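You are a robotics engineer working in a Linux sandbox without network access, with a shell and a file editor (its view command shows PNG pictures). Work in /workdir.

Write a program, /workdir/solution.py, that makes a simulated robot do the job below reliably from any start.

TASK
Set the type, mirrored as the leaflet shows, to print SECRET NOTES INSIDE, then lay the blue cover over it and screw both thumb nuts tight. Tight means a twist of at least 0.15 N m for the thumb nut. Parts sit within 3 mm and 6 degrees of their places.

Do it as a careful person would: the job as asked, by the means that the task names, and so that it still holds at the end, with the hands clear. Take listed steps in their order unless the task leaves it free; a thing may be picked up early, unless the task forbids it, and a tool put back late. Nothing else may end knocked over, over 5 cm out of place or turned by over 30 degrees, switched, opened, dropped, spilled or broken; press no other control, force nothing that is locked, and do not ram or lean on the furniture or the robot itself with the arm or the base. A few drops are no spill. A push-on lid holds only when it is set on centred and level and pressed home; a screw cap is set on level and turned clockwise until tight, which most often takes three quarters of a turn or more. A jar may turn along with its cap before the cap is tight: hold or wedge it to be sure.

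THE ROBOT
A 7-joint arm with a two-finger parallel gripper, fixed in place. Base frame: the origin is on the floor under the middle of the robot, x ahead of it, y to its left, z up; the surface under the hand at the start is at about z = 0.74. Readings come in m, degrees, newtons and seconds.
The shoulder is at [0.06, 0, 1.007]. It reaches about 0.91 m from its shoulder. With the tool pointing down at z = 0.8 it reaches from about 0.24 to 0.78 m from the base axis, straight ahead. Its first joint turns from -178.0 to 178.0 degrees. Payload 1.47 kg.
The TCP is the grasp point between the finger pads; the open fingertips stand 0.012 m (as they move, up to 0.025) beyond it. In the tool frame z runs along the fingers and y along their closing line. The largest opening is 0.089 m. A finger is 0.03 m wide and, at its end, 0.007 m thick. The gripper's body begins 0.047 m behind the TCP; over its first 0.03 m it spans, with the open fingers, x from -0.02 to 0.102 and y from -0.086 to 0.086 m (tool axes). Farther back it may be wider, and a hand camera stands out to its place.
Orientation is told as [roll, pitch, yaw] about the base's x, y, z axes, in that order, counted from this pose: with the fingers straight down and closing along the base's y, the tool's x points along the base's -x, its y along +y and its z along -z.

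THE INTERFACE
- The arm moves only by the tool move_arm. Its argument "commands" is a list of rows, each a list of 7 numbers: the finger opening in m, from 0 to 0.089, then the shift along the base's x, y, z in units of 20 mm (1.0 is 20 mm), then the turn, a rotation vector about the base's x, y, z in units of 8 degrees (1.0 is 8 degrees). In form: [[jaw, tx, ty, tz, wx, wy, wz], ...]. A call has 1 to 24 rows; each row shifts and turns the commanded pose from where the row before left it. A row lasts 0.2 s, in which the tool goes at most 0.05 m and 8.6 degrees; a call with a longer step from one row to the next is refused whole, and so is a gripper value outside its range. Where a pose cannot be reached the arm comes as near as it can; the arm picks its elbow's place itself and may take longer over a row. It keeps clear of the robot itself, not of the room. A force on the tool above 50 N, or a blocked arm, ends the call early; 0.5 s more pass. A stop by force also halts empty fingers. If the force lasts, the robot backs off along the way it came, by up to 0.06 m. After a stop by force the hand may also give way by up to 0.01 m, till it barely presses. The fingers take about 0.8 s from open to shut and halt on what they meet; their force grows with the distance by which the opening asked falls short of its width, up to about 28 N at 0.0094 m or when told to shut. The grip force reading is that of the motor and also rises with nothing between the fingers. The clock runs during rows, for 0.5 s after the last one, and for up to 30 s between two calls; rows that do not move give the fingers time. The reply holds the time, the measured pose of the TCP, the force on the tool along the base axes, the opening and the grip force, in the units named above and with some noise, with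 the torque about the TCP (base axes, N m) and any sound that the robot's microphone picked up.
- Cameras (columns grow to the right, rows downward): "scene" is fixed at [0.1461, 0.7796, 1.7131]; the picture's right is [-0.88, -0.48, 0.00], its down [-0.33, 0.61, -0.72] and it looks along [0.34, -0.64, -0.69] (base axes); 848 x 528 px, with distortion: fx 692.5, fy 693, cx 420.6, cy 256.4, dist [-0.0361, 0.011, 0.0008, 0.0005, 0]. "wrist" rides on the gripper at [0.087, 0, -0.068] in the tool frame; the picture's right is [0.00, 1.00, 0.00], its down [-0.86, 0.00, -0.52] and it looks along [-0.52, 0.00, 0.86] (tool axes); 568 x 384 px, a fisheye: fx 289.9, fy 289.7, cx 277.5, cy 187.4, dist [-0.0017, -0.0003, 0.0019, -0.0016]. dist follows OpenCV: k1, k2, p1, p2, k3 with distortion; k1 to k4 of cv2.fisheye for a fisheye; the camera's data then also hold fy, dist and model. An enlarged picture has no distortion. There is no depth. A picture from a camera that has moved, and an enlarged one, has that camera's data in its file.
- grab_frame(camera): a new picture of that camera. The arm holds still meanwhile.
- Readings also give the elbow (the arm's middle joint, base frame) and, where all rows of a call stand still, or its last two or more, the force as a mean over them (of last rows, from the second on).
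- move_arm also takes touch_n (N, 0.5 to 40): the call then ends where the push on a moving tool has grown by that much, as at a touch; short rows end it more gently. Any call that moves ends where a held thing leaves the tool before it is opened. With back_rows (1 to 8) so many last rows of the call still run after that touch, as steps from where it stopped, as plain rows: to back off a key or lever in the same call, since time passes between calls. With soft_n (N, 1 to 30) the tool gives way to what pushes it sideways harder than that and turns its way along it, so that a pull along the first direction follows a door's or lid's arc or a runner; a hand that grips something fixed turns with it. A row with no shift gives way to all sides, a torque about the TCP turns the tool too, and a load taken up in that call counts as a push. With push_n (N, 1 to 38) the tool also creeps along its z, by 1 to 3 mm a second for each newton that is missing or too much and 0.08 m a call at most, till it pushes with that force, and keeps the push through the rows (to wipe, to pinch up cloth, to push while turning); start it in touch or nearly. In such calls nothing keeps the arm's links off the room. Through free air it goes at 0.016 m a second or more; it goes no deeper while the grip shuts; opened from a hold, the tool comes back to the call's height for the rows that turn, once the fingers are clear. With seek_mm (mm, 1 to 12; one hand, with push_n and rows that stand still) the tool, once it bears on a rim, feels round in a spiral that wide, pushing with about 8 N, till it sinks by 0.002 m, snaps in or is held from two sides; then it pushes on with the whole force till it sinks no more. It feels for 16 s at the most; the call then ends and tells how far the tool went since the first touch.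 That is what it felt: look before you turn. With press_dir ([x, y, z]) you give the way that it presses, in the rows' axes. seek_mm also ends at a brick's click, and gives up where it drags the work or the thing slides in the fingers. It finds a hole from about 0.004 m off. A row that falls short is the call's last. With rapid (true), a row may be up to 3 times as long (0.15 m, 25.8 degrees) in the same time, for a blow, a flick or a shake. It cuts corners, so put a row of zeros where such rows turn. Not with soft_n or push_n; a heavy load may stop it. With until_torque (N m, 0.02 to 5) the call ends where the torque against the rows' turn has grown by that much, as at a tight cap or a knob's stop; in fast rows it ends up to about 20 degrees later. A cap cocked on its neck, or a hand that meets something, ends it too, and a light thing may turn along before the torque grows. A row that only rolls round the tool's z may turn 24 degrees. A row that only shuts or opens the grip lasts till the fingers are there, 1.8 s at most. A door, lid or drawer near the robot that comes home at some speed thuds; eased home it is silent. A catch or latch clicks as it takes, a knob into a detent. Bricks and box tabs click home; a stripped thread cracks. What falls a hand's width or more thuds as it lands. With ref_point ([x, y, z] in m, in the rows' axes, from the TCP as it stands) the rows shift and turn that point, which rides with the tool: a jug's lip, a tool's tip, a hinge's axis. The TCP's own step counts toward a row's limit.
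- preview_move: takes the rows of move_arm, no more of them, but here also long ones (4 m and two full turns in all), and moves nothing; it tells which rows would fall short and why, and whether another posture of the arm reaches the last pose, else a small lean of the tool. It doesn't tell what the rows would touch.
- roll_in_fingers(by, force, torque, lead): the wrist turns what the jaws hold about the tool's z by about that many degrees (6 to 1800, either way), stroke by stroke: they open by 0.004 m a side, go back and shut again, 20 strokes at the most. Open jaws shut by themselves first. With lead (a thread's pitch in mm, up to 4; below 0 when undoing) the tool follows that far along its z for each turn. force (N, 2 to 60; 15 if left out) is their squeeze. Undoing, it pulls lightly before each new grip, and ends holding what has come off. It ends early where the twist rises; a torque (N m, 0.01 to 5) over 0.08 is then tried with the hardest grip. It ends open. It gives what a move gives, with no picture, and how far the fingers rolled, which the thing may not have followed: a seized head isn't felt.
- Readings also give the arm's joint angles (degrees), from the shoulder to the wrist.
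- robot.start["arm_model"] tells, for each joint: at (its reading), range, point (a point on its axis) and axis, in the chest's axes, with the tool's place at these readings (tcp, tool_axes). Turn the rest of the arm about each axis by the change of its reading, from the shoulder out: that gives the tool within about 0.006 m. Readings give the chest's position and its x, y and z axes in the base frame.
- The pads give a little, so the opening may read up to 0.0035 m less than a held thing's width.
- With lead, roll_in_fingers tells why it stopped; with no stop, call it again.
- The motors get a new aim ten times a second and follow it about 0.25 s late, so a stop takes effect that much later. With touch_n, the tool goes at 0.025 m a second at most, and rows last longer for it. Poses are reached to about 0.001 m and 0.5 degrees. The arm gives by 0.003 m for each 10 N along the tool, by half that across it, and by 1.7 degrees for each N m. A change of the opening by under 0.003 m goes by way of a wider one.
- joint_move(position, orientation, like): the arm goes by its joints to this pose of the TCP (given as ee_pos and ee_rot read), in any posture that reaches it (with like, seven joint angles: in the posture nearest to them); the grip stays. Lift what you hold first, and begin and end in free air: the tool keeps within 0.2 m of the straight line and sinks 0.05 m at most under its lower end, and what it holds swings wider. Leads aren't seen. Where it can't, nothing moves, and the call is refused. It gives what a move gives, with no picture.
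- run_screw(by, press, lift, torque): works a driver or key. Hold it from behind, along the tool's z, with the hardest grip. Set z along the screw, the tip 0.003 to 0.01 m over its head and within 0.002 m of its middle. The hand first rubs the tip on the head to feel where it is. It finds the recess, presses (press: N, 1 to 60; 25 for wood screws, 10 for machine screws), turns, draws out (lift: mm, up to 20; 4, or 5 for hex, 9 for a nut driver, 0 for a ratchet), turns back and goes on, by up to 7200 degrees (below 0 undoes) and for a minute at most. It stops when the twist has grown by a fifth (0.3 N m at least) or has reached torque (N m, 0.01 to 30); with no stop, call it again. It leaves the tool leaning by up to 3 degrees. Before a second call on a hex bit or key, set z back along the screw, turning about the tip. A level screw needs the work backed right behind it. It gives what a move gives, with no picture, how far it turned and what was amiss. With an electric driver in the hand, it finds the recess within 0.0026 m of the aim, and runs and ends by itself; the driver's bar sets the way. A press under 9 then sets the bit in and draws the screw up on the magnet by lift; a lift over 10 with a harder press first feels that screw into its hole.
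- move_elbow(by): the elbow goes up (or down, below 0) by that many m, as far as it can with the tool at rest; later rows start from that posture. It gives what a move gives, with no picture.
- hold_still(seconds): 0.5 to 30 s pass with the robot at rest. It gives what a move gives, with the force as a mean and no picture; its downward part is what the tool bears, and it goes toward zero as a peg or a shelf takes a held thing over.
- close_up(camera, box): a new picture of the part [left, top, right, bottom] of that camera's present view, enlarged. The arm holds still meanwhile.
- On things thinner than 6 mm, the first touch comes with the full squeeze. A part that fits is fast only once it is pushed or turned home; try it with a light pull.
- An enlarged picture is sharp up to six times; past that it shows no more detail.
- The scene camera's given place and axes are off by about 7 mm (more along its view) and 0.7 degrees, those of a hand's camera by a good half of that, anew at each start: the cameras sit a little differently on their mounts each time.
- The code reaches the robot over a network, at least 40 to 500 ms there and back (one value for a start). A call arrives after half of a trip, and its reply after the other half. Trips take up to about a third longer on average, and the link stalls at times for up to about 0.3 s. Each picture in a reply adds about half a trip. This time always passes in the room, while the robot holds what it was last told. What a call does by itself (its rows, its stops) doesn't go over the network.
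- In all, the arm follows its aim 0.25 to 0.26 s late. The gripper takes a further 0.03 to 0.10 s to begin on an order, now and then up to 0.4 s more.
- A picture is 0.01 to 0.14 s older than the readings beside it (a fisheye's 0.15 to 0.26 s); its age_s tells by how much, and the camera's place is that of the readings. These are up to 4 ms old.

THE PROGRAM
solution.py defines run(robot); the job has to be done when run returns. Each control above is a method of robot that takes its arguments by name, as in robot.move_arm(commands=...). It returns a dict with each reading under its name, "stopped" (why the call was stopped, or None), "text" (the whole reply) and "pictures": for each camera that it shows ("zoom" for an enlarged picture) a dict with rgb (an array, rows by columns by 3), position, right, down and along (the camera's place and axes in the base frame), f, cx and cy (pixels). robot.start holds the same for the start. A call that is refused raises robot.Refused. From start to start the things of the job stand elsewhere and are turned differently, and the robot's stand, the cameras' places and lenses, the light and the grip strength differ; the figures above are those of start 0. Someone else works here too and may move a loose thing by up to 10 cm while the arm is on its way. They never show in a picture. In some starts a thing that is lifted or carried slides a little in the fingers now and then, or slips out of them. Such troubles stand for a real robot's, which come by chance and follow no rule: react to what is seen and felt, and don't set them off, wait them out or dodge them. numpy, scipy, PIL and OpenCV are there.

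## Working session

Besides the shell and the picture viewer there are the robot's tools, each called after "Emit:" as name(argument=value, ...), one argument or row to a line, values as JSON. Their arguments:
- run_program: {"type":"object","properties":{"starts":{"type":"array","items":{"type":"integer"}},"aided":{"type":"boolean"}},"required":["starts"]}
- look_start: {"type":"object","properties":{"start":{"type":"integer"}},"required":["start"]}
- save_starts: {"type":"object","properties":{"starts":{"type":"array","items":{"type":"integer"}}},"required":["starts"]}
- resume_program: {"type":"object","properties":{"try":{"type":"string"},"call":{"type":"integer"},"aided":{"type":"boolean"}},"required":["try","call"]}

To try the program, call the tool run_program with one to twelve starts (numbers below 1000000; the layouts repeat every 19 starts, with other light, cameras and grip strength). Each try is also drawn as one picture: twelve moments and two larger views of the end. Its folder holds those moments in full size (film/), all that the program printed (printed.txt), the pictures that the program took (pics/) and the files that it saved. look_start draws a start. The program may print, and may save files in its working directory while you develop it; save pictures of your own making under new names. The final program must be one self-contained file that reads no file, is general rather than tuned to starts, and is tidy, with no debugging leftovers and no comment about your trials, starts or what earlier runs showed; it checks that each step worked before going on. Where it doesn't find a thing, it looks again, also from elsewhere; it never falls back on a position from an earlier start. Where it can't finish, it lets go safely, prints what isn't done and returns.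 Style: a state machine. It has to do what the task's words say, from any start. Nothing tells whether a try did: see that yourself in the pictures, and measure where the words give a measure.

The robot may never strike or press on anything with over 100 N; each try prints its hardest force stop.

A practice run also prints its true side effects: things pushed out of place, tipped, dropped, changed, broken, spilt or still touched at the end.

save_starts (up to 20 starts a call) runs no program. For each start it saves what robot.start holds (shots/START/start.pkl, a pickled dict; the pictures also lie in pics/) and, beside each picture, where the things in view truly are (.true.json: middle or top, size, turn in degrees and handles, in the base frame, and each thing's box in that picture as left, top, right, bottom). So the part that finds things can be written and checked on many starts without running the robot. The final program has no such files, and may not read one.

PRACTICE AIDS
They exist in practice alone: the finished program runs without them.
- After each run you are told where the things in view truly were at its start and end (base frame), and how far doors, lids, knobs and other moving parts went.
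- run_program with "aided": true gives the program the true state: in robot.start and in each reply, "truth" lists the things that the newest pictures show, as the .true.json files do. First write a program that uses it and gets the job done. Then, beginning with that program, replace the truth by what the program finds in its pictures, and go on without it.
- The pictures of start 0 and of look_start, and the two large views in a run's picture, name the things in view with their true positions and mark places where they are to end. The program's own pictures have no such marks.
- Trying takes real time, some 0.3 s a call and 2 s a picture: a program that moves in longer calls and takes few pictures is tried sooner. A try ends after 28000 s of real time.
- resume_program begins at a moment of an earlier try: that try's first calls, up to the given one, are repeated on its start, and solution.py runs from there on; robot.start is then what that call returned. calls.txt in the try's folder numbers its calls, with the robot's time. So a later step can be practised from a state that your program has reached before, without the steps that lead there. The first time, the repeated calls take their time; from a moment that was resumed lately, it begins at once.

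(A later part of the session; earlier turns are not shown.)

```bash
cd /workdir && cat src/e_job.py
```

```text
# ---------------------------------------------------------------- the job

class Stuck(Exception):
    """The job cannot go on."""


class Job:
    """The state machine: each state is a method that returns the next one."""

    def __init__(self, robot):
        self.arm, self.world = Arm(robot), World()
        self.tries = Counter()
        self.far_view = self.target = self.grasp = self.hold = None
        self.width, self.misses, self.unsure = 0.0, 0, False

    def run(self):
        state = self.locate
        try:
            while state:
                log("STATE", state.__name__, round(time.time() - self.t0), self.target and (self.target.kind, place_of(self.target.pose).round(4).tolist(), round(yaw_of(self.target.pose))))  #DBG
                state = state()
        except (Stuck, self.arm.robot.Refused, ValueError, cv2.error) as reason:
            import traceback; log(traceback.format_exc())  #DBG
            self.give_up(reason)
    t0 = time.time()  #DBG

    def attempt(self, what, limit):
        """Count a try at the present step; gives how many came before it."""
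        key = (what, len(self.world.set_cells), self.world.covered, len(self.world.tight))
        self.tries[key] += 1
        if self.tries[key] > limit:
            raise Stuck(f"could not {what}")
        return self.tries[key] - 1

    # -- moving and looking

    def travel(self, goal, rest=1):
        """Go over the things to a pose; False if the hand didn't get there. An arm that gets
        tangled on the way is straightened out and sent once more."""
        there = self.cross(goal, rest)
        if not there and not self.arm.reply["stopped"] and self.arm.is_tangled():
            return self.cross(goal, rest)
        return there

    def cross(self, goal, rest):
        """One try at the way. High poses near the base are reached by the joints, since straight
        moves there turn the shoulder over."""
        arm, world = self.arm, self.world
        opening = max(arm.width, arm.jaw)
        x, y, z = np.transpose([place_of(arm.pose), place_of(goal)])
        gates = []
        if arm.is_tangled():
            gates = [(frame((out, 0, world.table + 0.29), 180),) * 2 for out in (0.54, 0.48, 0.6)]
        elif z.max() > world.table + GATE_HEIGHT and np.hypot(x, y).min() < GATE_REACH:
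            gates = [(world.gate(arm.aim), world.gate(goal))]
        for leave, enter in gates:
            if np.linalg.norm(step_from(arm.aim, leave)[0]) > 0.002:
                arm.follow(world.route(arm.aim, leave, opening))
            arm.mind_elbow(0.02 if arm.is_tangled() else 0.14)
            if arm.jump(enter):
                break
        arm.mind_elbow(0.14)
        return arm.follow(world.route(arm.aim, goal, opening), rest)

    def rise(self):
        pose = self.arm.aim
        height = max(pose[2, 3], self.world.table + CARRY)
        return self.arm.go(frame((*pose[:2, 3], height), yaw_of(pose), pitch_of(pose)), rest=1)

    def look_down(self, x, y, height=0.33, pitch=25, half=142, aside=(0.0, 0.0)):
        """A picture of the table around a place, from above it or as near as the arm gets. Near
        the base the hand leans less, so that the arm doesn't have to fold up."""
        world = self.world
        for lean in range(pitch, -4, -4):
            eye = [x + aside[0] + 0.004 * (20 - lean), y + aside[1], world.table + height]
            pose = camera_over(eye, 180, lean)
            outward = place_of(pose) * [1, 1, 0]
            pose = shifted(pose, max(0, 0.28 / np.linalg.norm(outward) - 1) * outward)
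            if span_of(pose) > SPAN_EASY:
                break
        while (np.hypot(*pose[:2, 3]) > 0.35
               and (not reachable(pose) or gap(pose, OPEN, world.leaflet) < 0.03)):
            pose = shifted(pose, -0.02 * outward)
        self.travel(pose, rest=2)
        return self.arm.look((x, y, world.table + 0.02), half)

    def hide_type(self, view, above=PLATE_TOP):
        """Mark what the set type covers, as far as it stands above that height."""
        for index in self.world.set_cells:
            points = block_corners(np.eye(4))
            points[:, 2] = points[:, 2].clip(above - CELL_FLOOR)
            view.hide(apply(self.world.cell(index), points[0 if above == PLATE_TOP else 8:]))

    def track_plate(self, view):
        """Bring the plate's pose up to date; False if it isn't where it was."""
        world, view = self.world, view.copy()
        self.hide_type(view)
        covers = [cover.pose for cover in world.loose("cover")]
        covers += [raised(world.plate, COVER_SEAT)] * world.covered
        for cover, half in itertools.product(covers, (COVER_BODY, COVER_TAB)):
            view.hide(apply(cover, slab(np.add(half, 0.001), 0, COVER_THICK, 1)))
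        pose, share = fit_plate(view, world.plate)
        log("plate", place_of(pose)[:2] * 1000, yaw_of(pose), "share", share)  #DBG
        if share > 0.45:
            world.plate = pose
        return share > 0.45

    def refind_plate(self):
        """Look for the plate from above, around where it was; gives the picture."""
        world = self.world
        before = world.plate
        x, y, _ = place_of(before)
        for aside in ((0, 0), (-0.05, 0.12), (-0.05, -0.12)):
            view = self.look_down(x, y, pitch=40, half=190, aside=aside)
            view.hide(world.leaflet)
            match, _ = find_plate(view, world.table, (x, y), 0.28, yaw_of(before), 50)
            for pose in (before, match):
                world.plate = pose
                if self.track_plate(view):
                    return view
            world.plate = before
        raise Stuck("the plate is not to be seen")

    def standing(self, view):
        """The blocks and nuts that stand on the table in a picture."""
        world = self.world
        things = [thing for thing in find_blocks(view, world.table) + find_nuts(view, world.table)
                  if world.is_bare(thing.pose)]
        log("seen", [(t.kind, *place_of(t.pose)[:2].round(4).tolist(), round(yaw_of(t.pose), 1), round(float(t.score), 3)) for t in things])  #DBG
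        return things

    def notice(self, view):
        things = self.standing(view)
        self.world.learn(things)
        return things

    def suspect(self, views, beyond=0.2):
        """Note the patches of wood or brass that nothing known explains, up to so far beyond the
        work, the nearest first."""
        world = self.world
        for view in views:
            for blob in find_blobs(view, world.unexplained(view)[0], world.table + 0.015):
                new = all(np.linalg.norm(blob - old) > 0.025 for old in world.blobs + world.foreign)
                if new and world.within_work([blob], beyond)[0]:
                    world.blobs.append(blob)
        world.blobs.sort(key=lambda blob: apart(frame(blob), world.plate))
        log("blobs", np.array(world.blobs))  #DBG

    def spot_cover(self, view, middle, half, heights=(COVER_REST, 0.0, 0.025, 0.04)):
        """Find the cover in a picture: on its seat, or at about one of these heights."""
        world, view, fits = self.world, view.copy(), []
        self.hide_type(view, NUT_SEAT)
        guesses = [find_cover(view, world.table + height, middle, half)[0] for height in heights]
        for guess in guesses + [raised(world.plate, COVER_SEAT)] * bool(world.type):
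            pose, share, found = fit_edges(view, view.blue, guess, cover_edges, FREE,
                                           (0.005, 0.003, 0.0015), 0.01)
            log("cover", place_of(pose), yaw_of(pose), lean_of(pose), share, found[3])  #DBG
            if share > 0.5 and found[3] > 50:
                fits.append(Thing("cover", pose, share))
        cover = max(fits, key=lambda fit: fit.score, default=None)
        if cover:
            world.learn([cover])
            if world.rest is None:
                world.rest = find_rest(view, cover.pose, world.table)
                log("rest", place_of(world.rest))  #DBG
        return cover

    # -- states: getting to know the table

    def locate(self):
        """Find the leaflet, which is in the way, and the plate."""
        arm, world = self.arm, self.world
        side = (0.05, 0.25, -0.2, 0.05)[self.attempt("find the plate", 4)]
        if not arm.jump(camera_over([0.52, side, world.table + 0.44], 180, 55)):
            return self.locate
        picture = arm.look().picture
        rgb = np.float32(picture["rgb"][180:300, 120:450]).reshape(-1, 3) + 1
        arm.white = np.median(rgb / rgb.mean(1, keepdims=True), axis=0)
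        self.far_view = View(picture, arm.width, arm.mount, arm.white)
        leaflet = find_leaflet(self.far_view, world.table)
        if leaflet is None:
            return self.locate
        world.leaflet = tent(leaflet)
        log("leaflet", place_of(leaflet), yaw_of(leaflet), arm.white)  #DBG
        if not arm.jump(camera_over([0.50, side, world.table + 0.46], 180, 31)):
            return self.locate
        view = arm.look()
        view.hide(world.leaflet[:len(world.leaflet) // 2])
        world.plate, score = find_plate(view, world.table, (0.56, side), 0.48)
        log("plate found", place_of(world.plate), yaw_of(world.plate), score)  #DBG
        return self.calibrate if score > 0.4 else self.locate

    def calibrate(self):
        """Learn from the plate how the camera sits on the hand, then measure the leaflet anew."""
        arm, world = self.arm, self.world
        middle = apply(world.plate, (0, 0, PLATE_TOP))
        views = []
        for side, pitch in ((90, 0), (90, 48), (180, 15), (270, 48), (270, 0)):
            for yaw in np.linspace(side, 180, 10):
                sight = frame(yaw=yaw, pitch=pitch - 25)[:3, 2]
                far, near = (camera_over(middle + way * sight, yaw, pitch) for way in (0.25, 0.15))
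                if reachable(far, -0.015) and arm.jump(far):
                    views.append(arm.look(middle, 160))
                    if not pitch:
                        arm.feel(near, rest=2)
                        views.append(arm.look(middle, 160))
                        arm.go(far)
                    break
        if len(views) < 5:
            return self.locate
        mount, plate, share = calibrate(views, world.plate)
        if share < 0.4:
            return self.locate
        arm.mount, world.plate, world.table = mount, plate, plate[2, 3]
        self.far_view.set_mount(mount)
        leaflet = find_leaflet(self.far_view, world.table)
        if leaflet is not None:
            world.leaflet = tent(leaflet)
        return self.survey

    def missing(self):
        """What is still needed and not known to lie anywhere."""
        needed = Counter(letter for index, (letter, _, _) in enumerate(CELLS)
                         if index not in self.world.set_cells)
        needed.update(["nut"] * (2 - len(self.world.tight)) + ["cover"] * (not self.world.covered))
        return needed - Counter(thing.kind for thing in self.world.things)

    def lost(self):
        """The kinds of stray that what is missing may have become, less those already found."""
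        kinds = Counter(stray_kind(kind) for kind in self.missing().elements() if kind != "cover")
        return kinds - Counter(thing.kind for thing in self.world.things)

    def survey(self):
        """Look the table over, tile by tile, until all that is needed has been seen."""
        world = self.world
        turn = self.attempt("find and reach all that is needed", 5)
        self.arm.jaw = OPEN
        world.things, world.foreign, views = [], [], []
        x, y, _ = place_of(world.plate)
        if not world.covered:
            self.spot_cover(self.look_down(x + 0.08, y, 0.36, 31, 190), (x + 0.08, y), 0.35)
        if turn or world.set_cells:
            views.append(self.refind_plate())
        rows = (((0.76, 33), (0.57, 22), (0.38, 14)),
                ((0.82, 40), (0.66, 28), (0.48, 18), (0.32, 10)))[turn % 2]
        columns = y + 0.25 * (np.arange(len(rows) + 1) - len(rows) / 2)
        for number, (row, pitch) in enumerate(rows):
            for column in columns[::(-1) ** number]:
                if abs(column) < 0.66 and self.missing():
                    views.append(self.look_down(row, column, 0.33 - 0.015 * turn, pitch))
                    self.notice(views[-1])
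        log("missing", dict(self.missing()))  #DBG
        if self.missing():
            self.suspect(views, 0.2 + 0.15 * turn)
        return self.choose

    def look_around(self):
        """Something is amiss: look at the plate, and around the place where the thing was last."""
        self.arm.jaw, self.hold, self.unsure = OPEN, None, False
        x, y, _ = place_of(self.target.pose)
        side = (-1) ** self.attempt("find the " + self.target.kind + " again", 24)
        views = [self.look_down(x, y, half=175, aside=(0.0, 0.1 * side))]
        if self.target.kind == "cover":
            self.spot_cover(views[0], (x, y), 0.35)
        views.append(self.refind_plate())
        for view in views:
            self.notice(view)
        self.suspect(views)
        return self.choose

    def examine(self):
        """Look at an unexplained patch from three sides and find out what lies there, and how.
        Away from the work, only a close match with something lost is taken for the job's own."""
        world = self.world
        blob = world.blobs.pop(0)
        among = world.within_work([blob], 0.03)[0]
        if not among and not self.lost():
            return self.choose
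        self.attempt("tell what lies about", 40)
        self.arm.jaw = OPEN
        views = [self.look_down(*blob[:2], 0.22, 25, 80, aside)
                 for aside in ((-0.03, 0.09), (0.07, 0.0), (-0.03, -0.09))]
        if np.ptp([view.eye for view in views], axis=0).max() < 0.06:
            return self.choose
        world.things = [thing for thing in world.things
                        if thing.kind not in SMALL_KINDS or apart(thing.pose, frame(blob)) > 0.025]
        sightings = [thing for view in views for thing in self.standing(view)]
        world.learn([one for one, other in itertools.combinations(sightings, 2)
                     if one.kind == other.kind and apart(one.pose, other.pose) < 0.004])
        stray = fit_stray([(view, *world.unexplained(view)) for view in views], blob)
        if stray is None:
            return self.choose
        if not (stray.score > 0.8 if among else stray.score > 0.9 and stray.kind in self.lost()):
            world.foreign.append(blob)
            return self.choose
        log("stray", stray.kind, place_of(stray.pose), stray.pose[:3, 2].round(2), stray.pose[:3, 0].round(2), stray.score)  #DBG
        middle = frame(apply(stray.pose, solid_of(stray.kind)).mean(0))
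        world.blobs = [other for other in world.blobs if apart(frame(other), middle) > 0.03]
        if world.covered and apart(middle, self.next_stud()) < 0.008:
            self.target = Thing("nut", level(self.next_stud(), middle[2, 3] - NUT_HEIGHT / 2))
            return self.regain_nut
        if all(apart(middle, world.stud(side)) > 0.008 for side in world.tight):
            world.things.append(stray)
        return self.choose

    # -- states: taking things

    def next_cell(self):
        return min(set(range(len(CELLS))) - set(self.world.set_cells), default=None)

    def wanted(self):
        """The kind of thing that the job needs next."""
        if self.next_cell() is not None:
            return CELLS[self.next_cell()][0]
        return "nut" if self.world.covered else "cover"

    def choose(self):
        """Pick the thing that comes next, and of several alike the one that is easiest to take.
        If there is no room to take it, a neighbour has to go first."""
        world, kind = self.world, self.wanted()
        if world.blobs:
            return self.examine
        if self.plan([thing for thing in world.things if thing.kind in STRAY_PARTS]):
            return self.fetch
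        if self.next_cell() is None and len(world.type) < len(CELLS):
            return self.check_type
        if len(world.tight) == 2:
            return self.finish
        if self.plan(world.loose(kind)):
            return self.fetch
        if kind == "cover" or not world.loose(kind):
            return self.survey
        hemmed = world.loose(kind)[0]
        if self.plan([thing for thing in world.things
                      if thing.kind in SMALL_KINDS and apart(thing.pose, hemmed.pose) < 0.045]):
            return self.fetch
        hemmed.kind = stray_kind(kind)
        return self.choose

    def plan(self, things):
        """Make one of these things the target; False if there is no way to take any."""
        for margin in (0.003, 0.0005):
            options = [(thing, self.world.grasp_for(thing, margin, 2 * self.misses))
                       for thing in things]
            options = [(thing, grasp) for thing, grasp in options if grasp]
            if options:
                self.target, self.grasp = min(options, key=lambda option: (
                    not option[1].final, apart(option[0].pose, self.world.plate)))
                return True
        return False

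    def fetch(self):
        """Go above the thing and look at it closely."""
        arm, world, kind = self.arm, self.world, self.target.kind
        looks = self.attempt("take the " + kind, 24)
        arm.jaw = self.grasp.opening
        above = raised(self.grasp.hand, APPROACH)
        there = self.travel(above, rest=2)
        if kind in STRAY_PARTS:
            return self.take if there else self.fetch
        world.forget(self.target)
        place = place_of(self.target.pose)
        if kind == "cover":
            view = arm.look(apply(above, (-0.06, 0, -0.085)), 170)
            seen = [self.spot_cover(view, place, 0.16, [place[2] - world.table])]
        else:
            view = arm.look(place + 0.015 * UP, 80)
            seen = self.notice(view)
        seen = [thing for thing in seen
                if thing and thing.kind == kind and apart(thing.pose, self.target.pose) < 0.012]
        pose = self.stands(view, kind, self.target.pose) if kind in GLYPHS and not seen else None
        if pose is not None:
            seen = [Thing(kind, pose)]
            world.learn(seen)
        if not seen:
            world.blobs += [place + 0.015 * UP] * (kind != "cover")
            return self.look_around
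        if not self.plan(seen):
            return self.choose
        shift, turn = step_from(above, raised(self.grasp.hand, APPROACH))
        if np.linalg.norm(shift) > 0.006 or np.linalg.norm(turn) > 6:
            if looks % 3 < 2:
                return self.fetch
            arm.jaw = self.grasp.opening
            self.travel(raised(self.grasp.hand, APPROACH))
        return self.take

    def take(self):
        """Go down to the thing and shut the fingers on it."""
        arm, kind, grasp = self.arm, self.target.kind, self.grasp
        log("grasp", place_of(grasp.hand), yaw_of(grasp.hand), pitch_of(grasp.hand), grasp.final, grasp.release, grasp.width, grasp.opening)  #DBG
        self.world.forget(self.target)
        self.width = 0.0
        if arm.feel(raised(grasp.hand, 0.002)):
            arm.settle(grasp.hand, 0.0012 if kind in GLYPHS else 0.0005, 3)
            hold = inverse(arm.pose) @ self.target.pose
            self.width = arm.grip(0.0)
        exact = grasp.final and kind == self.wanted()
        least, most = (-0.004, 0.002) if exact else (-0.009, 0.009)
        if not least < self.width - grasp.width < most:
            self.misses += 1
            arm.grip(grasp.opening)
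            self.rise()
            return self.look_around
        self.misses = 0
        self.hold = frame((hold[0, 3], 0, hold[2, 3]), pitch=-pitch_of(arm.pose))
        if exact:
            return {"cover": self.carry_cover, "nut": self.start_nut}.get(kind, self.set_block)
        if kind in STRAY_PARTS:
            self.hold = grasp.hold
        elif kind in GLYPHS:
            self.hold = self.hold @ frame(yaw=round(yaw_of(hold) / 90) * 90)
        return self.park

    def holding(self):
        return self.arm.width > 0.6 * self.width

    def dropped(self):
        """The thing has left the fingers: look for it below."""
        log("DROPPED", self.target.kind)  #DBG
        self.target = Thing(self.target.kind, self.arm.pose)
        self.hold = None
        self.rise()
        return self.check_cover if self.target.kind == "cover" else self.look_around

    def put_back(self):
        """The held thing can't go to its place now: put it down, and then look at the work."""
        if self.holding():
            self.rise()
        if not self.holding():
            return self.dropped
        self.unsure = True
        return self.return_cover if self.target.kind == "cover" else self.park

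    def set_down(self, hand):
        """Carry the held thing there and lower it until it bears; False if it stopped too high."""
        arm = self.arm
        there = self.travel(raised(hand, APPROACH), rest=0)
        if there and self.holding() and arm.feel(raised(hand, 0.004), 3.0) and self.holding():
            arm.lower(0.012, 3.0, 0.0015)
        down = arm.pose[2, 3] < hand[2, 3] + 0.015 and apart(arm.pose, hand) < 0.01
        return down and self.holding()

    def park(self):
        """Put the held thing down where it can be taken the right way."""
        arm, world, kind = self.arm, self.world, self.target.kind
        self.attempt("put down the " + kind, 12)
        pitch = pitch_of(arm.aim) if self.grasp.release is None else self.grasp.release
        near = 0.3 * place_of(world.plate) + 0.7 * place_of(arm.pose)
        hand = world.parking(kind, self.hold, pitch, self.width + 0.014, near)
        if hand is None:
            raise Stuck("there is no free place on the table")
        log("parking", place_of(hand), twist_of(hand), pitch_of(hand), lean_of(hand @ self.hold))  #DBG
        self.target = Thing(kind, hand @ self.hold)
        if not self.set_down(hand):
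            world.things.append(Thing("something", self.target.pose))
            return self.put_back
        arm.grip(self.width + 0.014)
        self.hold = None
        self.rise()
        if kind in STRAY_PARTS:
            self.unsure |= not self.notice(self.look_down(*self.target.pose[:2, 3], 0.22, 25, 45))
        else:
            world.learn([Thing(kind, level(self.target.pose, world.table))])
        return self.look_around if self.unsure else self.choose

    # -- states: the type

    def bring(self, hand):
        """Carry the held thing to a pose just above the plate; False if it didn't get there."""
        arm = self.arm
        if arm.pose[2, 3] > hand[2, 3] + 0.015 or apart(arm.pose, hand) > 0.015:
            if not self.travel(raised(hand, 0.03), rest=0):
                return False
        return (self.holding() and arm.feel(hand, 4.0, rest=2) and self.holding()
                and np.linalg.norm(step_from(arm.pose, hand)[1]) < 3)

    def set_block(self):
        """Stand the held block in its cell."""
        arm, world, index = self.arm, self.world, self.next_cell()
        if self.attempt("set the " + self.target.kind, 16) % 4 == 3:
            return self.put_back
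        if not self.bring(world.cell(index) @ frame((-0.005, 0, 0.019)) @ inverse(self.hold)):
            return self.put_back
        view = arm.look(apply(arm.pose @ self.hold, (-0.03, 0, 0)), 135)
        hold = fit_held_block(view, self.target.kind, self.hold)
        if hold is None or abs(pitch_of(hold)) > 20:
            return self.put_back
        self.hold = hold
        view.hide(block_corners(view.hand @ hold))
        if not self.track_plate(view):
            return self.put_back
        if not self.insert(world.cell(index) @ inverse(hold)):
            return self.set_block if self.holding() else self.dropped
        self.target = Thing(self.target.kind, level(arm.pose @ hold, world.table + CELL_FLOOR))
        arm.grip(self.grasp.width + 0.0036)
        self.hold = None
        arm.send([upward(0.003)] * 4)
        self.rise()
        return self.check_block

    def insert(self, seated):
        """Lower the block into its cell, feeling for the cell if it meets the rim. False if it was
        lifted off again; one that sticks stays, since pulling it would lift the plate."""
        arm, depth = self.arm, PLATE_TOP - CELL_FLOOR

        def proud():
            return arm.pose[2, 3] - seated[2, 3]

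        ready = raised(seated, depth + 0.002)
        if arm.feel(ready, 4.0):
            arm.settle(ready)
            log("aim error", (place_of(arm.pose) - place_of(ready)) * 1000)  #DBG
            arm.lower(depth + 0.007, 5.0)
        log("insert", (place_of(arm.pose) - place_of(seated)) * 1000)  #DBG
        rim, calm = proud(), True
        if self.holding() and 0.0025 < rim < depth + 0.002:
            arm.lower(0.008, 9.0, 0.001)
            log("press", (place_of(arm.pose) - place_of(seated)) * 1000)  #DBG
        if self.holding() and max(0.0025, rim - 0.004) < proud() < depth + 0.002:
            calm = arm.seek(2.5)
            log("seek", (place_of(arm.pose) - place_of(seated)) * 1000)  #DBG
        if self.holding() and calm and proud() < max(0.0025, rim - 0.005):
            return True
        if rim > 0.0025:
            self.hold = raised(self.hold, np.clip(depth + 0.0003 - rim, -0.008, 0.002))
        return not arm.withdraw(0.012) and self.holding()

    def stands(self, view, letter, near):
        """The pose of the block that stands there, or None."""
        pose, likeness = fit_letter(view, letter, near)
        log("in cell", letter, apply(inverse(near), place_of(pose))[:2] * 1000, wrap(yaw_of(pose) - yaw_of(near)), likeness)  #DBG
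        in_place = apart(pose, near) < 0.0025 and abs(wrap(yaw_of(pose) - yaw_of(near))) < 6
        return pose if in_place and likeness > 0.85 else None

    def check_block(self):
        """See that the block stands where it was left, and how far the plate has given way."""
        world, index = self.world, self.next_cell()
        view = self.arm.look(apply(world.cell(index), (-0.02, 0, 0.01)), 110)
        pose = self.stands(view, self.target.kind, self.target.pose)
        if pose is None:
            return self.look_around
        world.set_cells.append(index)
        if apart(pose, world.cell(index)) > 0.002:
            world.plate = shifted(world.plate, place_of(pose) - place_of(world.cell(index)))
        self.track_plate(view)
        return self.choose

    def read_type(self, view):
        """Note how the blocks that show their right letter stand on the plate."""
        world = self.world
        for index, (letter, _, _) in enumerate(CELLS):
            pose = self.stands(view, letter, world.cell(index))
            if pose is not None:
                world.type[index] = inverse(world.plate) @ pose

    def check_type(self):
        """Read the whole type before it is covered. A block that stays wrong has to come out
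        again, and so have those after it in its line, which leave the fingers no room."""
        world = self.world
        self.arm.jaw = OPEN
        turn = self.attempt("read the type", 16) % 4
        x, y, _ = place_of(world.plate)
        aside = ((0, 0), (-0.03, 0.04), (0.02, -0.04), (0, 0))[turn]
        view = self.look_down(x, y, 0.24, 25, 165, aside)
        if not self.track_plate(view):
            self.refind_plate()
            return self.check_type
        self.read_type(view)
        wrong = [index for index in world.set_cells if index not in world.type]
        if not wrong or turn == 0:
            return self.choose
        if turn < 3:
            return self.square_up
        after = [index for index in world.type
                 if any(other < index and CELLS[other][2] == CELLS[index][2] for other in wrong)]
        world.things += [Thing("stray block", world.cell(index)) for index in after]
        world.set_cells, world.type = list(set(world.type) - set(after)), {}
        self.target = Thing("stray block", world.cell(wrong[0]))
        return self.look_around

    def square_up(self):
        """Nudge the blocks that lean in their cells upright, between the tips of the fingers."""
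        arm, world = self.arm, self.world
        for index in set(world.set_cells) - set(world.type):
            hand = raised(world.cell(index), LETTER_HEIGHT + 0.0007 - RIB + fingertip(0.02))
            arm.jaw = 0.035
            if self.travel(raised(hand, 0.03)) and arm.feel(hand, 2.5):
                arm.settle(hand, 0.0005, 3)
                arm.grip(2 * STEM[1][1] + 0.0015)
                arm.grip(0.028)
            self.rise()
        world.type = {}
        return self.check_type
```

```bash
cd /workdir && cat src/c_arm.py
```

```text
# ---------------------------------------------------------------- the arm

def upward(by):
    """A row that goes straight up, or down below 0."""
    return by * UP, np.zeros(3)


class Arm:
    """Moves and pictures. It keeps the measured pose, and the aim from which rows count."""

    def __init__(self, robot):
        self.robot = robot
        self.lens = robot.start["pictures"]["wrist"]
        self.mount = np.zeros(6)
        self.white = np.ones(3, np.float32)
        self.bias = np.zeros(3)
        self.jaw = OPEN
        self.calls = 0  #DBG
        self.note(robot.start)

    def note(self, reply, aim=None):
        """Take in a reply; False if the call was stopped or fell short."""
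        self.reply = reply
        roll, pitch, yaw = reply["ee_rot"]
        self.pose = frame(reply["ee_pos"] + self.bias, yaw, pitch, roll)
        self.width = reply["width"]
        done = not reply["stopped"] and "out of reach" not in reply["text"]
        self.aim = aim if done and aim is not None else self.pose
        extra = [l[:150] for l in reply['text'].split('\n') if not l.startswith(('time', 'ee_', 'contact_f', 'ft_t', 'width', 'finger_f', 'joint', 'elbow', 'chest', 'mean force'))]  #DBG
        log('   #%d' % self.calls, 't', reply['time'], place_of(self.pose), reply['ee_rot'], 'e', ((place_of(self.pose) - place_of(self.aim)) * 1000).round(1), 'F', reply['contact_force'], 'Tz', reply['ft_torque'][2], 'w', reply['width'], 'q', [round(q) for q in reply['joint angles']], *extra); self.calls += 1  #DBG
        return done

    def send(self, rows, **options):
        """Run rows of (shift, turn); False if they were stopped or fell short."""
        for first in range(0, len(rows), 24):
            aim, commands = self.aim.copy(), []
            for shift, turn in rows[first:first + 24]:
                aim[:3, 3] += shift
                aim[:3, :3] = Rotation.from_rotvec(turn, degrees=True).as_matrix() @ aim[:3, :3]
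                commands.append([float(x) for x in (self.jaw, *shift / 0.02, *turn / 8)])
            reply = self.robot.move_arm(commands=commands, **options)
            if not self.note(reply, None if "push_n" in options else aim):
                return False
        return True

    def follow(self, poses, rest=0, **options):
        rows = []
        for shift, turn in map(step_from, [self.aim] + poses, poses):
            count = int(max(np.linalg.norm(shift) / 0.049, np.linalg.norm(turn) / 8.5)) + 1
            rows += [(shift / count, turn / count)] * count
        done = self.send(rows + [STILL] * rest, **options)
        if done and rest:
            self.aim = shifted(self.aim, 0.2 * (place_of(self.pose) - place_of(self.aim)))
        return done

    def go(self, goal, rest=0, **options):
        return self.follow(between(self.aim, goal), rest, **options)

    def feel(self, goal, force=5.0, stride=0.005, rest=0):
        """Go slowly and stop at a touch; False if something was touched."""
        return self.follow(between(self.aim, goal, stride), rest, touch_n=force)

    def lower(self, by, force, stride=0.0025):
        """Go straight down and stop at a touch; False if something was touched."""
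        count = int(by / stride) + 1
        return self.send([upward(-by / count)] * count, touch_n=force)

    def withdraw(self, by):
        """Ease off the push and go straight up; False if what is held sticks."""
        self.send([upward(GIVE * np.clip(self.reply["contact_force"][2], 0, 10)), STILL])
        free = self.send([upward(by / 6)] * 6 + [STILL], touch_n=3.0)
        self.aim = self.pose
        return free

    def seek(self, width, force=8.0):
        """Bear down and feel round, that many mm wide; False if it felt to no end."""
        return not self.send([STILL] * 3, push_n=force, seek_mm=width, press_dir=[0.0, 0.0, -1.0])

    def roll(self, by, stride=24.0, **options):
        """Turn about the tool's own axis, below 0 clockwise; False if that was stopped."""
        count = int(abs(by) / (stride - 0.1)) + 1
        return self.send([(np.zeros(3), by / count * self.aim[:3, 2])] * count, **options)

    def twist(self, torque):
        """Turn what is between the fingers clockwise; False if it didn't take that torque."""
        reply = self.robot.roll_in_fingers(by=120, force=30, torque=torque, lead=1000 * THREAD)
        self.note(reply)
        self.jaw = self.width
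        return "rose to the torque" in (reply["stopped"] or "")

    def settle(self, goal, tolerance=0.0003, tries=5, turn_tolerance=0.3):
        """Work off the little that the joints' friction leaves of a move."""
        for _ in range(tries):
            shift, turn = step_from(self.pose, goal)
            there = np.hypot(*shift[:2]) < tolerance and abs(shift[2]) < 0.0008
            force = np.linalg.norm(self.reply["contact_force"])
            blocked = np.linalg.norm(shift) > 0.01 or force > 4
            if blocked or there and abs(turn).max() < turn_tolerance:
                break
            turn = np.clip(turn, -4, 4) * (abs(turn) > turn_tolerance / 2)
            self.send([(0.6 * shift, 0.8 * turn), STILL])

    def jump(self, goal):
        """Go by the joints, into the posture with the elbow up; False if there is no way."""
        like = [azimuth(place_of(goal)), 20, 0, 100, 0, 70, 180 - twist_of(goal)]
        try:
            reply = self.robot.joint_move(
                position=[float(x) for x in place_of(goal) - self.bias],
                orientation=[0.0, float(pitch_of(goal)), float(yaw_of(goal))],
                like=[float(x) for x in like])
        except self.robot.Refused:
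            log("JUMP REFUSED", place_of(goal), yaw_of(goal), pitch_of(goal))  #DBG
            return False
        self.note(reply, goal)
        self.send([STILL])
        return True

    def mind_elbow(self, limit):
        """Bring the elbow back up if it has swung farther aside than that."""
        wrist = apply(self.pose, WRIST_BACK * UP)
        aside = frame(yaw=azimuth(wrist))[:3, 1] @ (self.reply["elbow"] - SHOULDER)
        if abs(aside) > limit:
            self.note(self.robot.move_elbow(by=0.2))

    def is_tangled(self):
        """Whether the wrist has turned over or the first joints work against each other."""
        first, second, third, _, fifth, sixth, _ = self.reply["joint angles"]
        return sixth < 0 or second < -80 or abs(first) > 150 or max(abs(third), abs(fifth)) > 100

    def grip(self, jaw):
        self.jaw = jaw
        self.send([STILL])
        return self.width

    def look(self, point=None, half=142):
        """A whole wrist picture, or an enlarged one of half that many pixels around a point."""
        if point is None:
            picture = self.robot.grab_frame(camera="wrist")["pictures"]["wrist"]
        else:
            ray = CAMERA_AXES @ (apply(inverse(self.pose), point) - CAMERA_AT)
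            size = np.array(self.lens["rgb"].shape[1::-1])
            middle = np.clip(pixels(self.lens, ray), half, size - half)
            box = [int(x) for x in (*(middle - half), *(middle + half))]
            picture = self.robot.close_up(camera="wrist", box=box)["pictures"]["zoom"]
        view = View(picture, self.width, self.mount, self.white)
        off = place_of(view.hand) - place_of(self.pose)
        log('   #%d picture' % self.calls, 'off', (off * 1000).round(1), 'opening', self.width); self.calls += 1  #DBG
        self.bias = self.bias + 0.3 * np.clip(off, -0.001, 0.001)
        return view
```

```bash
cd /workdir && cat src/a_base.py; sed -n 1,200p src/d_world.py
```

```text
"""Set the type SECRET NOTES INSIDE, lay the blue cover over it and tighten both thumb nuts.

Lengths are in m, angles in degrees, poses are 4 x 4 matrices in the base frame. The hand's
frame has its origin in the TCP, z up the tool, y along the closing line and the camera on -x.
"""
import itertools
from collections import Counter
from contextlib import suppress
from copy import copy
from dataclasses import dataclass
from functools import cache

import cv2
import numpy as np
from scipy.ndimage import gaussian_filter1d, map_coordinates
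from scipy.optimize import least_squares, minimize
from scipy.spatial import cKDTree
from scipy.spatial.transform import Rotation
from scipy.special import expit

import time  #DBG
_LOG = []  #DBG
def log(*a):  #DBG
    line = ' '.join(str(np.round(x, 4).tolist()) if isinstance(x, (np.ndarray, float, np.floating)) else str(x) for x in a)  #DBG
    if _LOG: _LOG[0].write(line + '\n'); _LOG[0].flush()  #DBG
    else: print(line)  #DBG
# The robot
SHOULDER = np.array([0.06, 0.0, 1.007])
WRIST_BACK, WRIST_OFFSET = 0.2468, 0.076
SPAN_LEAST, SPAN_EASY, SPAN_MOST = 0.125, 0.2, 0.638
CAMERA_AT = np.array([-0.0865, 0.0, 0.0678])
CAMERA_AXES = np.array([[0.0, 1.0, 0.0], [0.85596, 0.0, 0.51704], [0.51704, 0.0, -0.85596]])
OPEN, GIVE, RIB = 0.089, 0.0003, 0.008
CARRY, APPROACH = 0.095, 0.065
GATE_HEIGHT, GATE_REACH = 0.17, 0.58
UP = np.array([0.0, 0.0, 1.0])
STILL = (np.zeros(3), np.zeros(3))

# The plate: x runs along the lines from left to right, y towards the first line
LINES = ("SECRET", "NOTES", "INSIDE")
CELLS = [(letter, ((len(word) - 1) / 2 - i) * 0.022, (1 - row) * 0.037)
         for row, word in enumerate(LINES) for i, letter in enumerate(word)]
PLATE_HALF, PLATE_TOP, CELL_HALF, CELL_FLOOR = (0.1162, 0.0561), 0.015, (0.00995, 0.012), 0.008
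STUD_X, STUD_TOP, STUD_END, THREAD, COVER_SEAT = 0.098, 0.032, 0.002, 0.0015, 0.0155
NUT_SEAT, NUT_GRIP, NUT_OPENING = 0.0195, 0.05, 0.036
TORQUES = (0.4, 0.27, 0.24, 0.22, 0.2, 0.19, 0.18, 0.17, 0.17, 0.16, 0.16, 0.155)

# The loose things, each with its origin in the middle of its underside
FOOT = ((-0.0094, -0.0114, 0.0), (0.0094, 0.0114, 0.0075))
STEM = ((-0.0078, -0.0097, 0.0075), (0.0078, 0.0097, 0.0285))
RUBBER = ((-0.0073, -0.0088, 0.0285), (0.0073, 0.0088, 0.0305))
LETTER_HEIGHT, FOOT_BEVEL = 0.0314, 0.0003
NUT_RADIUS, NUT_HEIGHT = 0.0135, 0.012
COVER_BODY, COVER_TAB, COVER_THICK = (0.074, 0.054), (0.116, 0.021), 0.004
REST_HALF, COVER_REST = (0.058, 0.056), 0.012
LEAFLET_HALF, LEAFLET_SLOPE, LEAFLET_LEAN = 0.212, 0.305, 30.0

# Outlines of the mirrored letters in tenths of a mm; a second outline is a hole
GLYPHS = {
    "S": "-22 -69 -39 -61 -47 -53 -54 -33 -52 -11 -48 -4 -35 7 -19 13 10 19 17 24 20 32 14 41 3 44"
         " -16 43 -44 35 -44 63 -4 70 14 70 27 67 41 60 51 47 54 34 52 14 47 5 37 -3 22 -10"
         " -10 -18 -16 -23 -18 -30 -16 -37 -12 -40 0 -44 23 -42 52 -32 52 -61 18 -70 -8 -70",
    "E": "-50 -70 -50 -42 12 -42 12 -11 -43 -11 -43 17 12 17 12 42 -47 42 -47 70 50 70 50 -70",
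    "C": "-57 -61 -57 -30 -26 -42 -12 -42 0 -38 10 -32 18 -19 20 0 18 19 10 32 0 38 -12 42 -26 42"
         " -57 30 -57 61 -34 69 -9 70 15 67 31 59 48 42 58 14 58 -14 48 -42 31 -59 15 -67 -9 -70"
         " -34 -69",
    "R": "-61 -70 -42 -27 -35 -15 -26 -6 -38 7 -44 19 -45 41 -37 56 -24 66 -6 70 60 70 60 -70"
         " 24 -70 24 -18 9 -18 3 -21 -5 -30 -24 -70 | -3 12 10 8 24 8 24 43 2 42 -6 37 -9 24",
    "T": "-18 -70 -18 42 -61 42 -61 70 61 70 61 42 18 42 18 -70",
    "N": "-62 -70 -62 70 -27 70 -27 -18 22 70 62 70 62 -70 27 -70 27 18 -22 -70",
    "O": "-13 -70 -37 -60 -54 -40 -62 -13 -62 13 -54 40 -37 60 -13 70 13 70 37 60 54 40 62 13"
         " 62 -13 54 -40 37 -60 13 -70 | -7 -43 7 -43 20 -33 28 -10 28 10 20 33 7 43 -7 43 -20 33"
         " -28 10 -28 -10 -20 -33",
    "I": "-18 -70 -18 70 18 70 18 -70",
    "D": "-34 -59 -50 -43 -57 -29 -62 0 -57 29 -50 43 -34 59 -18 66 0 70 61 70 61 -70 0 -70"
         " -18 -66 | 6 -42 26 -42 26 42 6 42 -10 35 -20 24 -25 0 -20 -24 -10 -35",
}
SAME_BOTH_WAYS = "NOI"
SMALL_KINDS = (*GLYPHS, "nut")


# ---------------------------------------------------------------- geometry

def frame(at=(0.0, 0.0, 0.0), yaw=0.0, pitch=0.0, roll=0.0):
    pose = np.eye(4)
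    pose[:3, :3] = Rotation.from_euler("xyz", [roll, pitch, yaw], degrees=True).as_matrix()
    pose[:3, 3] = at
    return pose


def apply(pose, points):
    return np.asarray(points, float) @ pose[:3, :3].T + pose[:3, 3]


def inverse(pose):
    return np.linalg.inv(pose)


def shifted(pose, by):
    return frame(by) @ pose


def raised(pose, by):
    return shifted(pose, by * UP)


def level(pose, z):
    """The pose made level, at that height."""
    return frame((*pose[:2, 3], z), yaw_of(pose))


def place_of(pose):
    return pose[:3, 3].copy()


def yaw_of(pose):
    return np.degrees(np.arctan2(-pose[0, 1], pose[1, 1]))


def pitch_of(pose):
    return np.degrees(np.arctan2(-pose[2, 0], pose[2, 2]))


def lean_of(pose):
    return np.degrees(np.arccos(np.clip(pose[2, 2], -1, 1)))


def wrap(angle, period=360.0):
    return (angle + period / 2) % period - period / 2


def apart(a, b):
    """Horizontal distance between two poses."""
    return np.linalg.norm(a[:2, 3] - b[:2, 3])


def azimuth(point):
    return np.degrees(np.arctan2(point[1] - SHOULDER[1], point[0] - SHOULDER[0]))


def twist_of(pose):
    """The hand's yaw against the arm's plane; the last joint has its ends next to 0 and 360."""
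    return (yaw_of(pose) - azimuth(place_of(pose))) % 360


def span_of(pose):
    """How far the arm has to stretch for a hand pose, from the shoulder to the wrist."""
    axis = pose[:3, 2]
    flange = place_of(pose) + WRIST_BACK * axis - SHOULDER
    along = flange @ axis
    return np.hypot(along, np.linalg.norm(flange - along * axis) - WRIST_OFFSET)


def reachable(pose, spare=0.0, end=20):
    return (SPAN_LEAST <= span_of(pose) <= SPAN_MOST + spare
            and np.hypot(*pose[:2, 3]) >= 0.26 and end <= twist_of(pose) <= 360 - end)


def is_sideways(pose):
    """Whether a steeply pitched hand points across the arm's plane, which keeps the wrist bent."""
    return pitch_of(pose) < 30 or 55 <= abs(twist_of(pose) - 180) <= 120


def step_from(a, b):
    """The shift and the turn that lead from one pose to another."""
    turn = Rotation.from_matrix(b[:3, :3] @ a[:3, :3].T).as_rotvec(degrees=True)
    return place_of(b) - place_of(a), turn


def between(start, goal, stride=0.04):
    """Hand poses on the straight way to the goal, turning the way that the last joint allows."""
    a, b = place_of(start), place_of(goal)
    turn = wrap(yaw_of(goal) - yaw_of(start))
    if abs(turn) > 10:
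        turn = twist_of(goal) - twist_of(start) + azimuth(b) - azimuth(a)
    tilt = pitch_of(goal) - pitch_of(start)
    count = int(max(np.linalg.norm(b - a) / stride, np.hypot(turn, tilt) / 7.5)) + 1
    return [frame(a + (b - a) * s, yaw_of(start) + turn * s, pitch_of(start) + tilt * s)
            for s in np.arange(1, count + 1) / count]


def camera_over(point, yaw, pitch):
    """The hand pose that puts the camera at this point."""
    return frame(point, yaw, pitch) @ frame(-CAMERA_AT)


def corners(box):
    return np.array(list(itertools.product(*zip(*box))))


def grid(*axes):
    return np.stack(np.meshgrid(*axes, indexing="ij"), -1).reshape(-1, len(axes))


def circle(radius, z, count=24):
    angle = np.arange(count) * 2 * np.pi / count
    return np.stack([radius * np.cos(angle), radius * np.sin(angle), np.full(count, z)], 1)


def fingertip(opening):
    """How far the fingertips stand beyond the TCP."""
    return np.interp(opening, [0.02, 0.04, 0.06, OPEN], [0.0254, 0.0241, 0.0211, 0.012])


def hand_boxes(opening):
    """The hand as boxes: fingertips, fingers, links, body, what lies behind, and the ribs."""
    half, tip, links = opening / 2, fingertip(opening), 0.052 + 0.4 * opening
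    return np.array([
        ((-0.015, half, -tip), (0.015, half + 0.007, 0.018 - tip)),
        ((-0.015, -half - 0.007, -tip), (0.015, -half, 0.018 - tip)),
        ((-0.016, half, 0.018 - tip), (0.016, half + 0.017, 0.05)),
        ((-0.016, -half - 0.017, 0.018 - tip), (0.016, -half, 0.05)),
        ((-0.016, -links, 0.035), (0.016, links, 0.08)),
        ((-0.025, -0.052, 0.047), (0.025, 0.052, 0.08)),
        ((-0.038, -links, 0.08), (0.057, links, 0.14)),
        ((-0.110, -0.020, 0.05), (-0.030, 0.020, 0.125)),
        ((-0.060, -0.060, 0.14), (0.060, 0.060, 0.30)),
        ((-0.008, half, RIB - tip), (0.008, half + 0.0145, 0.0)),
        ((-0.008, -half - 0.0145, RIB - tip), (0.008, -half, 0.0))])


@cache
def hand_corners(opening):
    return np.concatenate([corners(box) for box in hand_boxes(opening)])


def lowest(pose, points):
    return apply(pose, points)[:, 2].min()


# ---------------------------------------------------------------- what lies where, and grasps

def solid(box, spacing=0.004):
    return grid(*[np.linspace(low, high, int((high - low) / spacing) + 2)
                  for low, high in zip(*box)])


def slab(half, low, high, spacing=0.005):
    return solid(((-half[0], -half[1], low), (half[0], half[1], high)), spacing)


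BLOCK_SOLID = np.r_[solid(FOOT), solid((STEM[0], (*STEM[1][:2], LETTER_HEIGHT)))]
NUT_SOLID = np.concatenate([circle(radius, z) for radius in (0.007, NUT_RADIUS)
                            for z in (0, 0.006, NUT_HEIGHT)])
PLATE_SOLID = np.concatenate([slab(PLATE_HALF, 0.008, PLATE_TOP), *(
    slab((0.004, 0.004), PLATE_TOP, STUD_TOP) + (x, 0, 0) for x in (STUD_X, -STUD_X))])
COVER_SOLID = np.r_[slab(COVER_BODY, 0, COVER_THICK), slab(COVER_TAB, 0, COVER_THICK)]
REST_SOLID = slab(REST_HALF, -0.008, 0)
SOLIDS = {"nut": NUT_SOLID, "stray nut": NUT_SOLID, "cover": COVER_SOLID}


def solid_of(kind):
    return SOLIDS.get(kind, BLOCK_SOLID)


def stray_kind(kind):
    """What a block or a nut is taken for when it doesn't stand as it should."""
    return "stray nut" if kind == "nut" else "stray block"


def tent(leaflet):
    """Points of the leaflet's face and of the back that props it up."""
    face = apply(frame(roll=90 - LEAFLET_LEAN), grid(np.linspace(-LEAFLET_HALF, LEAFLET_HALF, 44),
                                                     np.linspace(0, LEAFLET_SLOPE, 32), [0.0]))
    return apply(leaflet, np.r_[face, face * [1, -1, 1] + [0, 2 * face[:, 1].max(), 0]])


def gap(hand, opening, points):
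    """The least distance between the hand and these points."""
    local = apply(inverse(hand), points)
    local = local[(abs(local[:, :2]) < 0.15).all(1)]
    boxes = hand_boxes(opening)
    outside = np.maximum(boxes[:, :1] - local, local - boxes[:, 1:]).clip(0)
    return np.linalg.norm(outside, axis=-1).min(initial=0.05)


@dataclass
class Grasp:
    """A hand pose, the opening on the way in, the width to expect, and whether the thing can go
    to its place like that or has to be put down and taken anew. For a stray thing, the place is
    any at which it stands; its pose in the hand and the pitch to put it down at are given."""
    hand: np.ndarray
    opening: float
    width: float
    final: bool
    hold: np.ndarray = None
    release: float = None


def corner_grasp(pose, yaw, pitch, ahead, height, width):
    """The hand, pitched, with its lowest fingertip corner so far past the thing's axis."""
    side = -1 if pitch < 0 else 1
    return (frame(place_of(pose), yaw) @ frame((side * ahead, 0, height), pitch=pitch)
            @ frame((-side * 0.015, 0, fingertip(width))))


PITCHES = (0, 15, -15, 25, 35, 45, 55, 65)


def block_grasps(block):
    """Ways to take a standing block, the better ones first."""
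    for skew, lift in itertools.product((0, 15, -15, 30, -30, 45), (0.0, 0.006)):
        for pitch, quarter in itertools.product(PITCHES, (0, 2, 1, 3)):
            width = 2 * STEM[1][1 - quarter % 2]
            ahead, height = 0.011 * (1 - abs(pitch) / 45), lift + (0.0105 if pitch else 0.0126)
            hand = corner_grasp(block.pose, yaw_of(block.pose) + 90 * quarter + skew, pitch,
                                ahead, height, width)
            right_way = quarter == 0 or quarter == 2 and block.kind in SAME_BOTH_WAYS
            yield Grasp(hand, width + (0.019 if skew else 0.014), width,
                        right_way and not (skew or lift or pitch))


def nut_grasps(nut):
    """Ways to take a nut that lies flat, the better ones first."""
    width = 2 * NUT_RADIUS
    twists = sorted(range(30, 331, 15), key=lambda twist: abs(twist - 200))
    for pitch, twist in itertools.product(PITCHES, twists):
        hand = corner_grasp(nut.pose, azimuth(place_of(nut.pose)) + twist, pitch,
                            0.003 if pitch else 0.015, 0.002, width)
        yield Grasp(hand, 0.04, width, not pitch)


def cover_grasps(cover):
    """Ways to take the cover by a tab, with the camera above it, the better ones first."""
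    width = 2 * COVER_TAB[1]
    for depth, pitch, turn in itertools.product((0.006, 0.002, -0.001), (0, 12, -12, 24), (0, 180)):
        tab = cover.pose @ frame(yaw=turn) @ frame((0.094, 0, 0))
        height = -depth - 0.008 * np.sin(np.radians(abs(pitch)))
        yield Grasp(corner_grasp(tab, yaw_of(tab), pitch, 0.015, height, width), 0.056, width, True)


def release_for(kind, hold, pitch):
    """The pitch at which to put down a stray thing, and the quarter turns that it then still
    lacks to stand."""
    lean = np.degrees(np.arctan2(hold[0, 2], hold[2, 2]))
    period, slack = (180, 40) if kind == "stray nut" else (360, 22)
    if abs(hold[1, 2]) > 0.5:
        return pitch, 1
    for rest in (0, 94, -94):
        for release in sorted(range(-28, 67, 2), key=lambda r: abs(wrap(lean + r - rest, period))):
            if abs(wrap(lean + release - rest, period)) > slack:
                break
            hand = frame(pitch=release)
            if lowest(hand, hand_corners(0.03)) > lowest(hand @ hold, solid_of(kind)) + 0.002:
                return release, abs(rest) // 94
    return pitch, 2


def stray_grasps(stray):
    """Ways to take a thing that lies anyhow, first those by which it can be stood up."""
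    pose, ranked = stray.pose, []
    if stray.kind == "stray nut":
        pose = frame(place_of(pose), np.degrees(np.arctan2(pose[1, 2], pose[0, 2])), lean_of(pose))
    points = apply(pose, solid_of(stray.kind))
    middle = (points.min(0) + points.max(0)) / 2
    ground = frame((*middle[:2], points[:, 2].min()))
    lines = [axis for axis in np.r_[pose[:3, :3].T, -pose[:3, :3].T] if abs(axis[2]) < 0.75]
    if stray.kind == "stray nut" and abs(pose[2, 2]) > 0.9:
        lines = circle(1, 0) @ pose[:3, :3].T
    for line in lines:
        yaw, roll = np.degrees([np.arctan2(-line[0], line[1]), np.arcsin(line[2])])
        aligned = frame(middle, yaw, roll=-roll) @ inverse(frame(middle, yaw)) @ pose
        for pitch, ahead, height in itertools.product((0, -15, -25, 25, 40, 55),
                                                      (0.015, 0.008, 0.0, 0.022, 0.03),
                                                      (0.002, 0.008, 0.014, 0.02)):
            hand = corner_grasp(ground, yaw, pitch, ahead, height, 0.02)
            local = apply(inverse(hand), points)
            pad = local[(abs(local[:, 0]) < 0.015) & (local[:, 2] > -fingertip(0.02))]
            if len(pad) < 0.2 * len(points):
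                continue
            hand = hand @ frame((0, (pad[:, 1].min() + pad[:, 1].max()) / 2, 0))
            hold, width = inverse(hand) @ aligned, np.ptp(pad[:, 1])
            release, turns = release_for(stray.kind, hold, pitch)
            stands = turns == 0
            cost = (3 * turns + 4 * (not is_sideways(hand)) + abs(roll) / 15 + abs(pitch) / 100
                    + 4 * max(0, 0.5 - len(pad) / len(points))
                    + stands * (1 - abs((frame(pitch=release) @ hold)[2, 2])) * 10)
            ranked += [(cost + extra, Grasp(hand, width + gape, width, stands, hold, release))
                       for gape, extra in ((0.016, 0), (0.007, 4))]
    return [grasp for _, grasp in sorted(ranked, key=lambda entry: entry[0])]


def is_same(old, new):
    if "cover" in (old.kind, new.kind) or old.kind in STRAY_PARTS:
        return old.kind == new.kind == "cover"
    return apart(old.pose, new.pose) < 0.016


class World:
    """What is known of the table."""

    def __init__(self):
        self.table = 0.74
        self.plate = self.rest = None
        self.leaflet = np.zeros((0, 3))
        self.things = []
        self.ground = []
        self.set_cells = []
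        self.type = {}
        self.covered = False
        self.tight = []
        self.blobs = []
        self.foreign = []

    def cell(self, index):
        return self.plate @ frame((*CELLS[index][1:], CELL_FLOOR))

    def stud(self, side):
        return self.plate @ frame((side * STUD_X, 0, 0))

    def loose(self, kind):
        return [thing for thing in self.things if thing.kind == kind]

    def forget(self, thing):
        self.things = [other for other in self.things if other is not thing]

    def learn(self, things):
        """Take note of things that were seen; they replace what was thought to be there."""
        for thing in things:
            self.things = [old for old in self.things if not is_same(old, thing)] + [thing]
            self.ground.append(place_of(thing.pose)[:2])

    def is_bare(self, pose):
        """Whether a place has bare table under it, as far as the big things go."""
        spreads = [(self.plate, PLATE_HALF), (self.rest, REST_HALF)]
        spreads += [(cover.pose, half) for cover in self.loose("cover")
                    for half in (COVER_BODY, COVER_TAB)]
        return all(under is None or (abs(apply(inverse(under), place_of(pose))[:2]) > half).any()
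                   for under, half in spreads)
```

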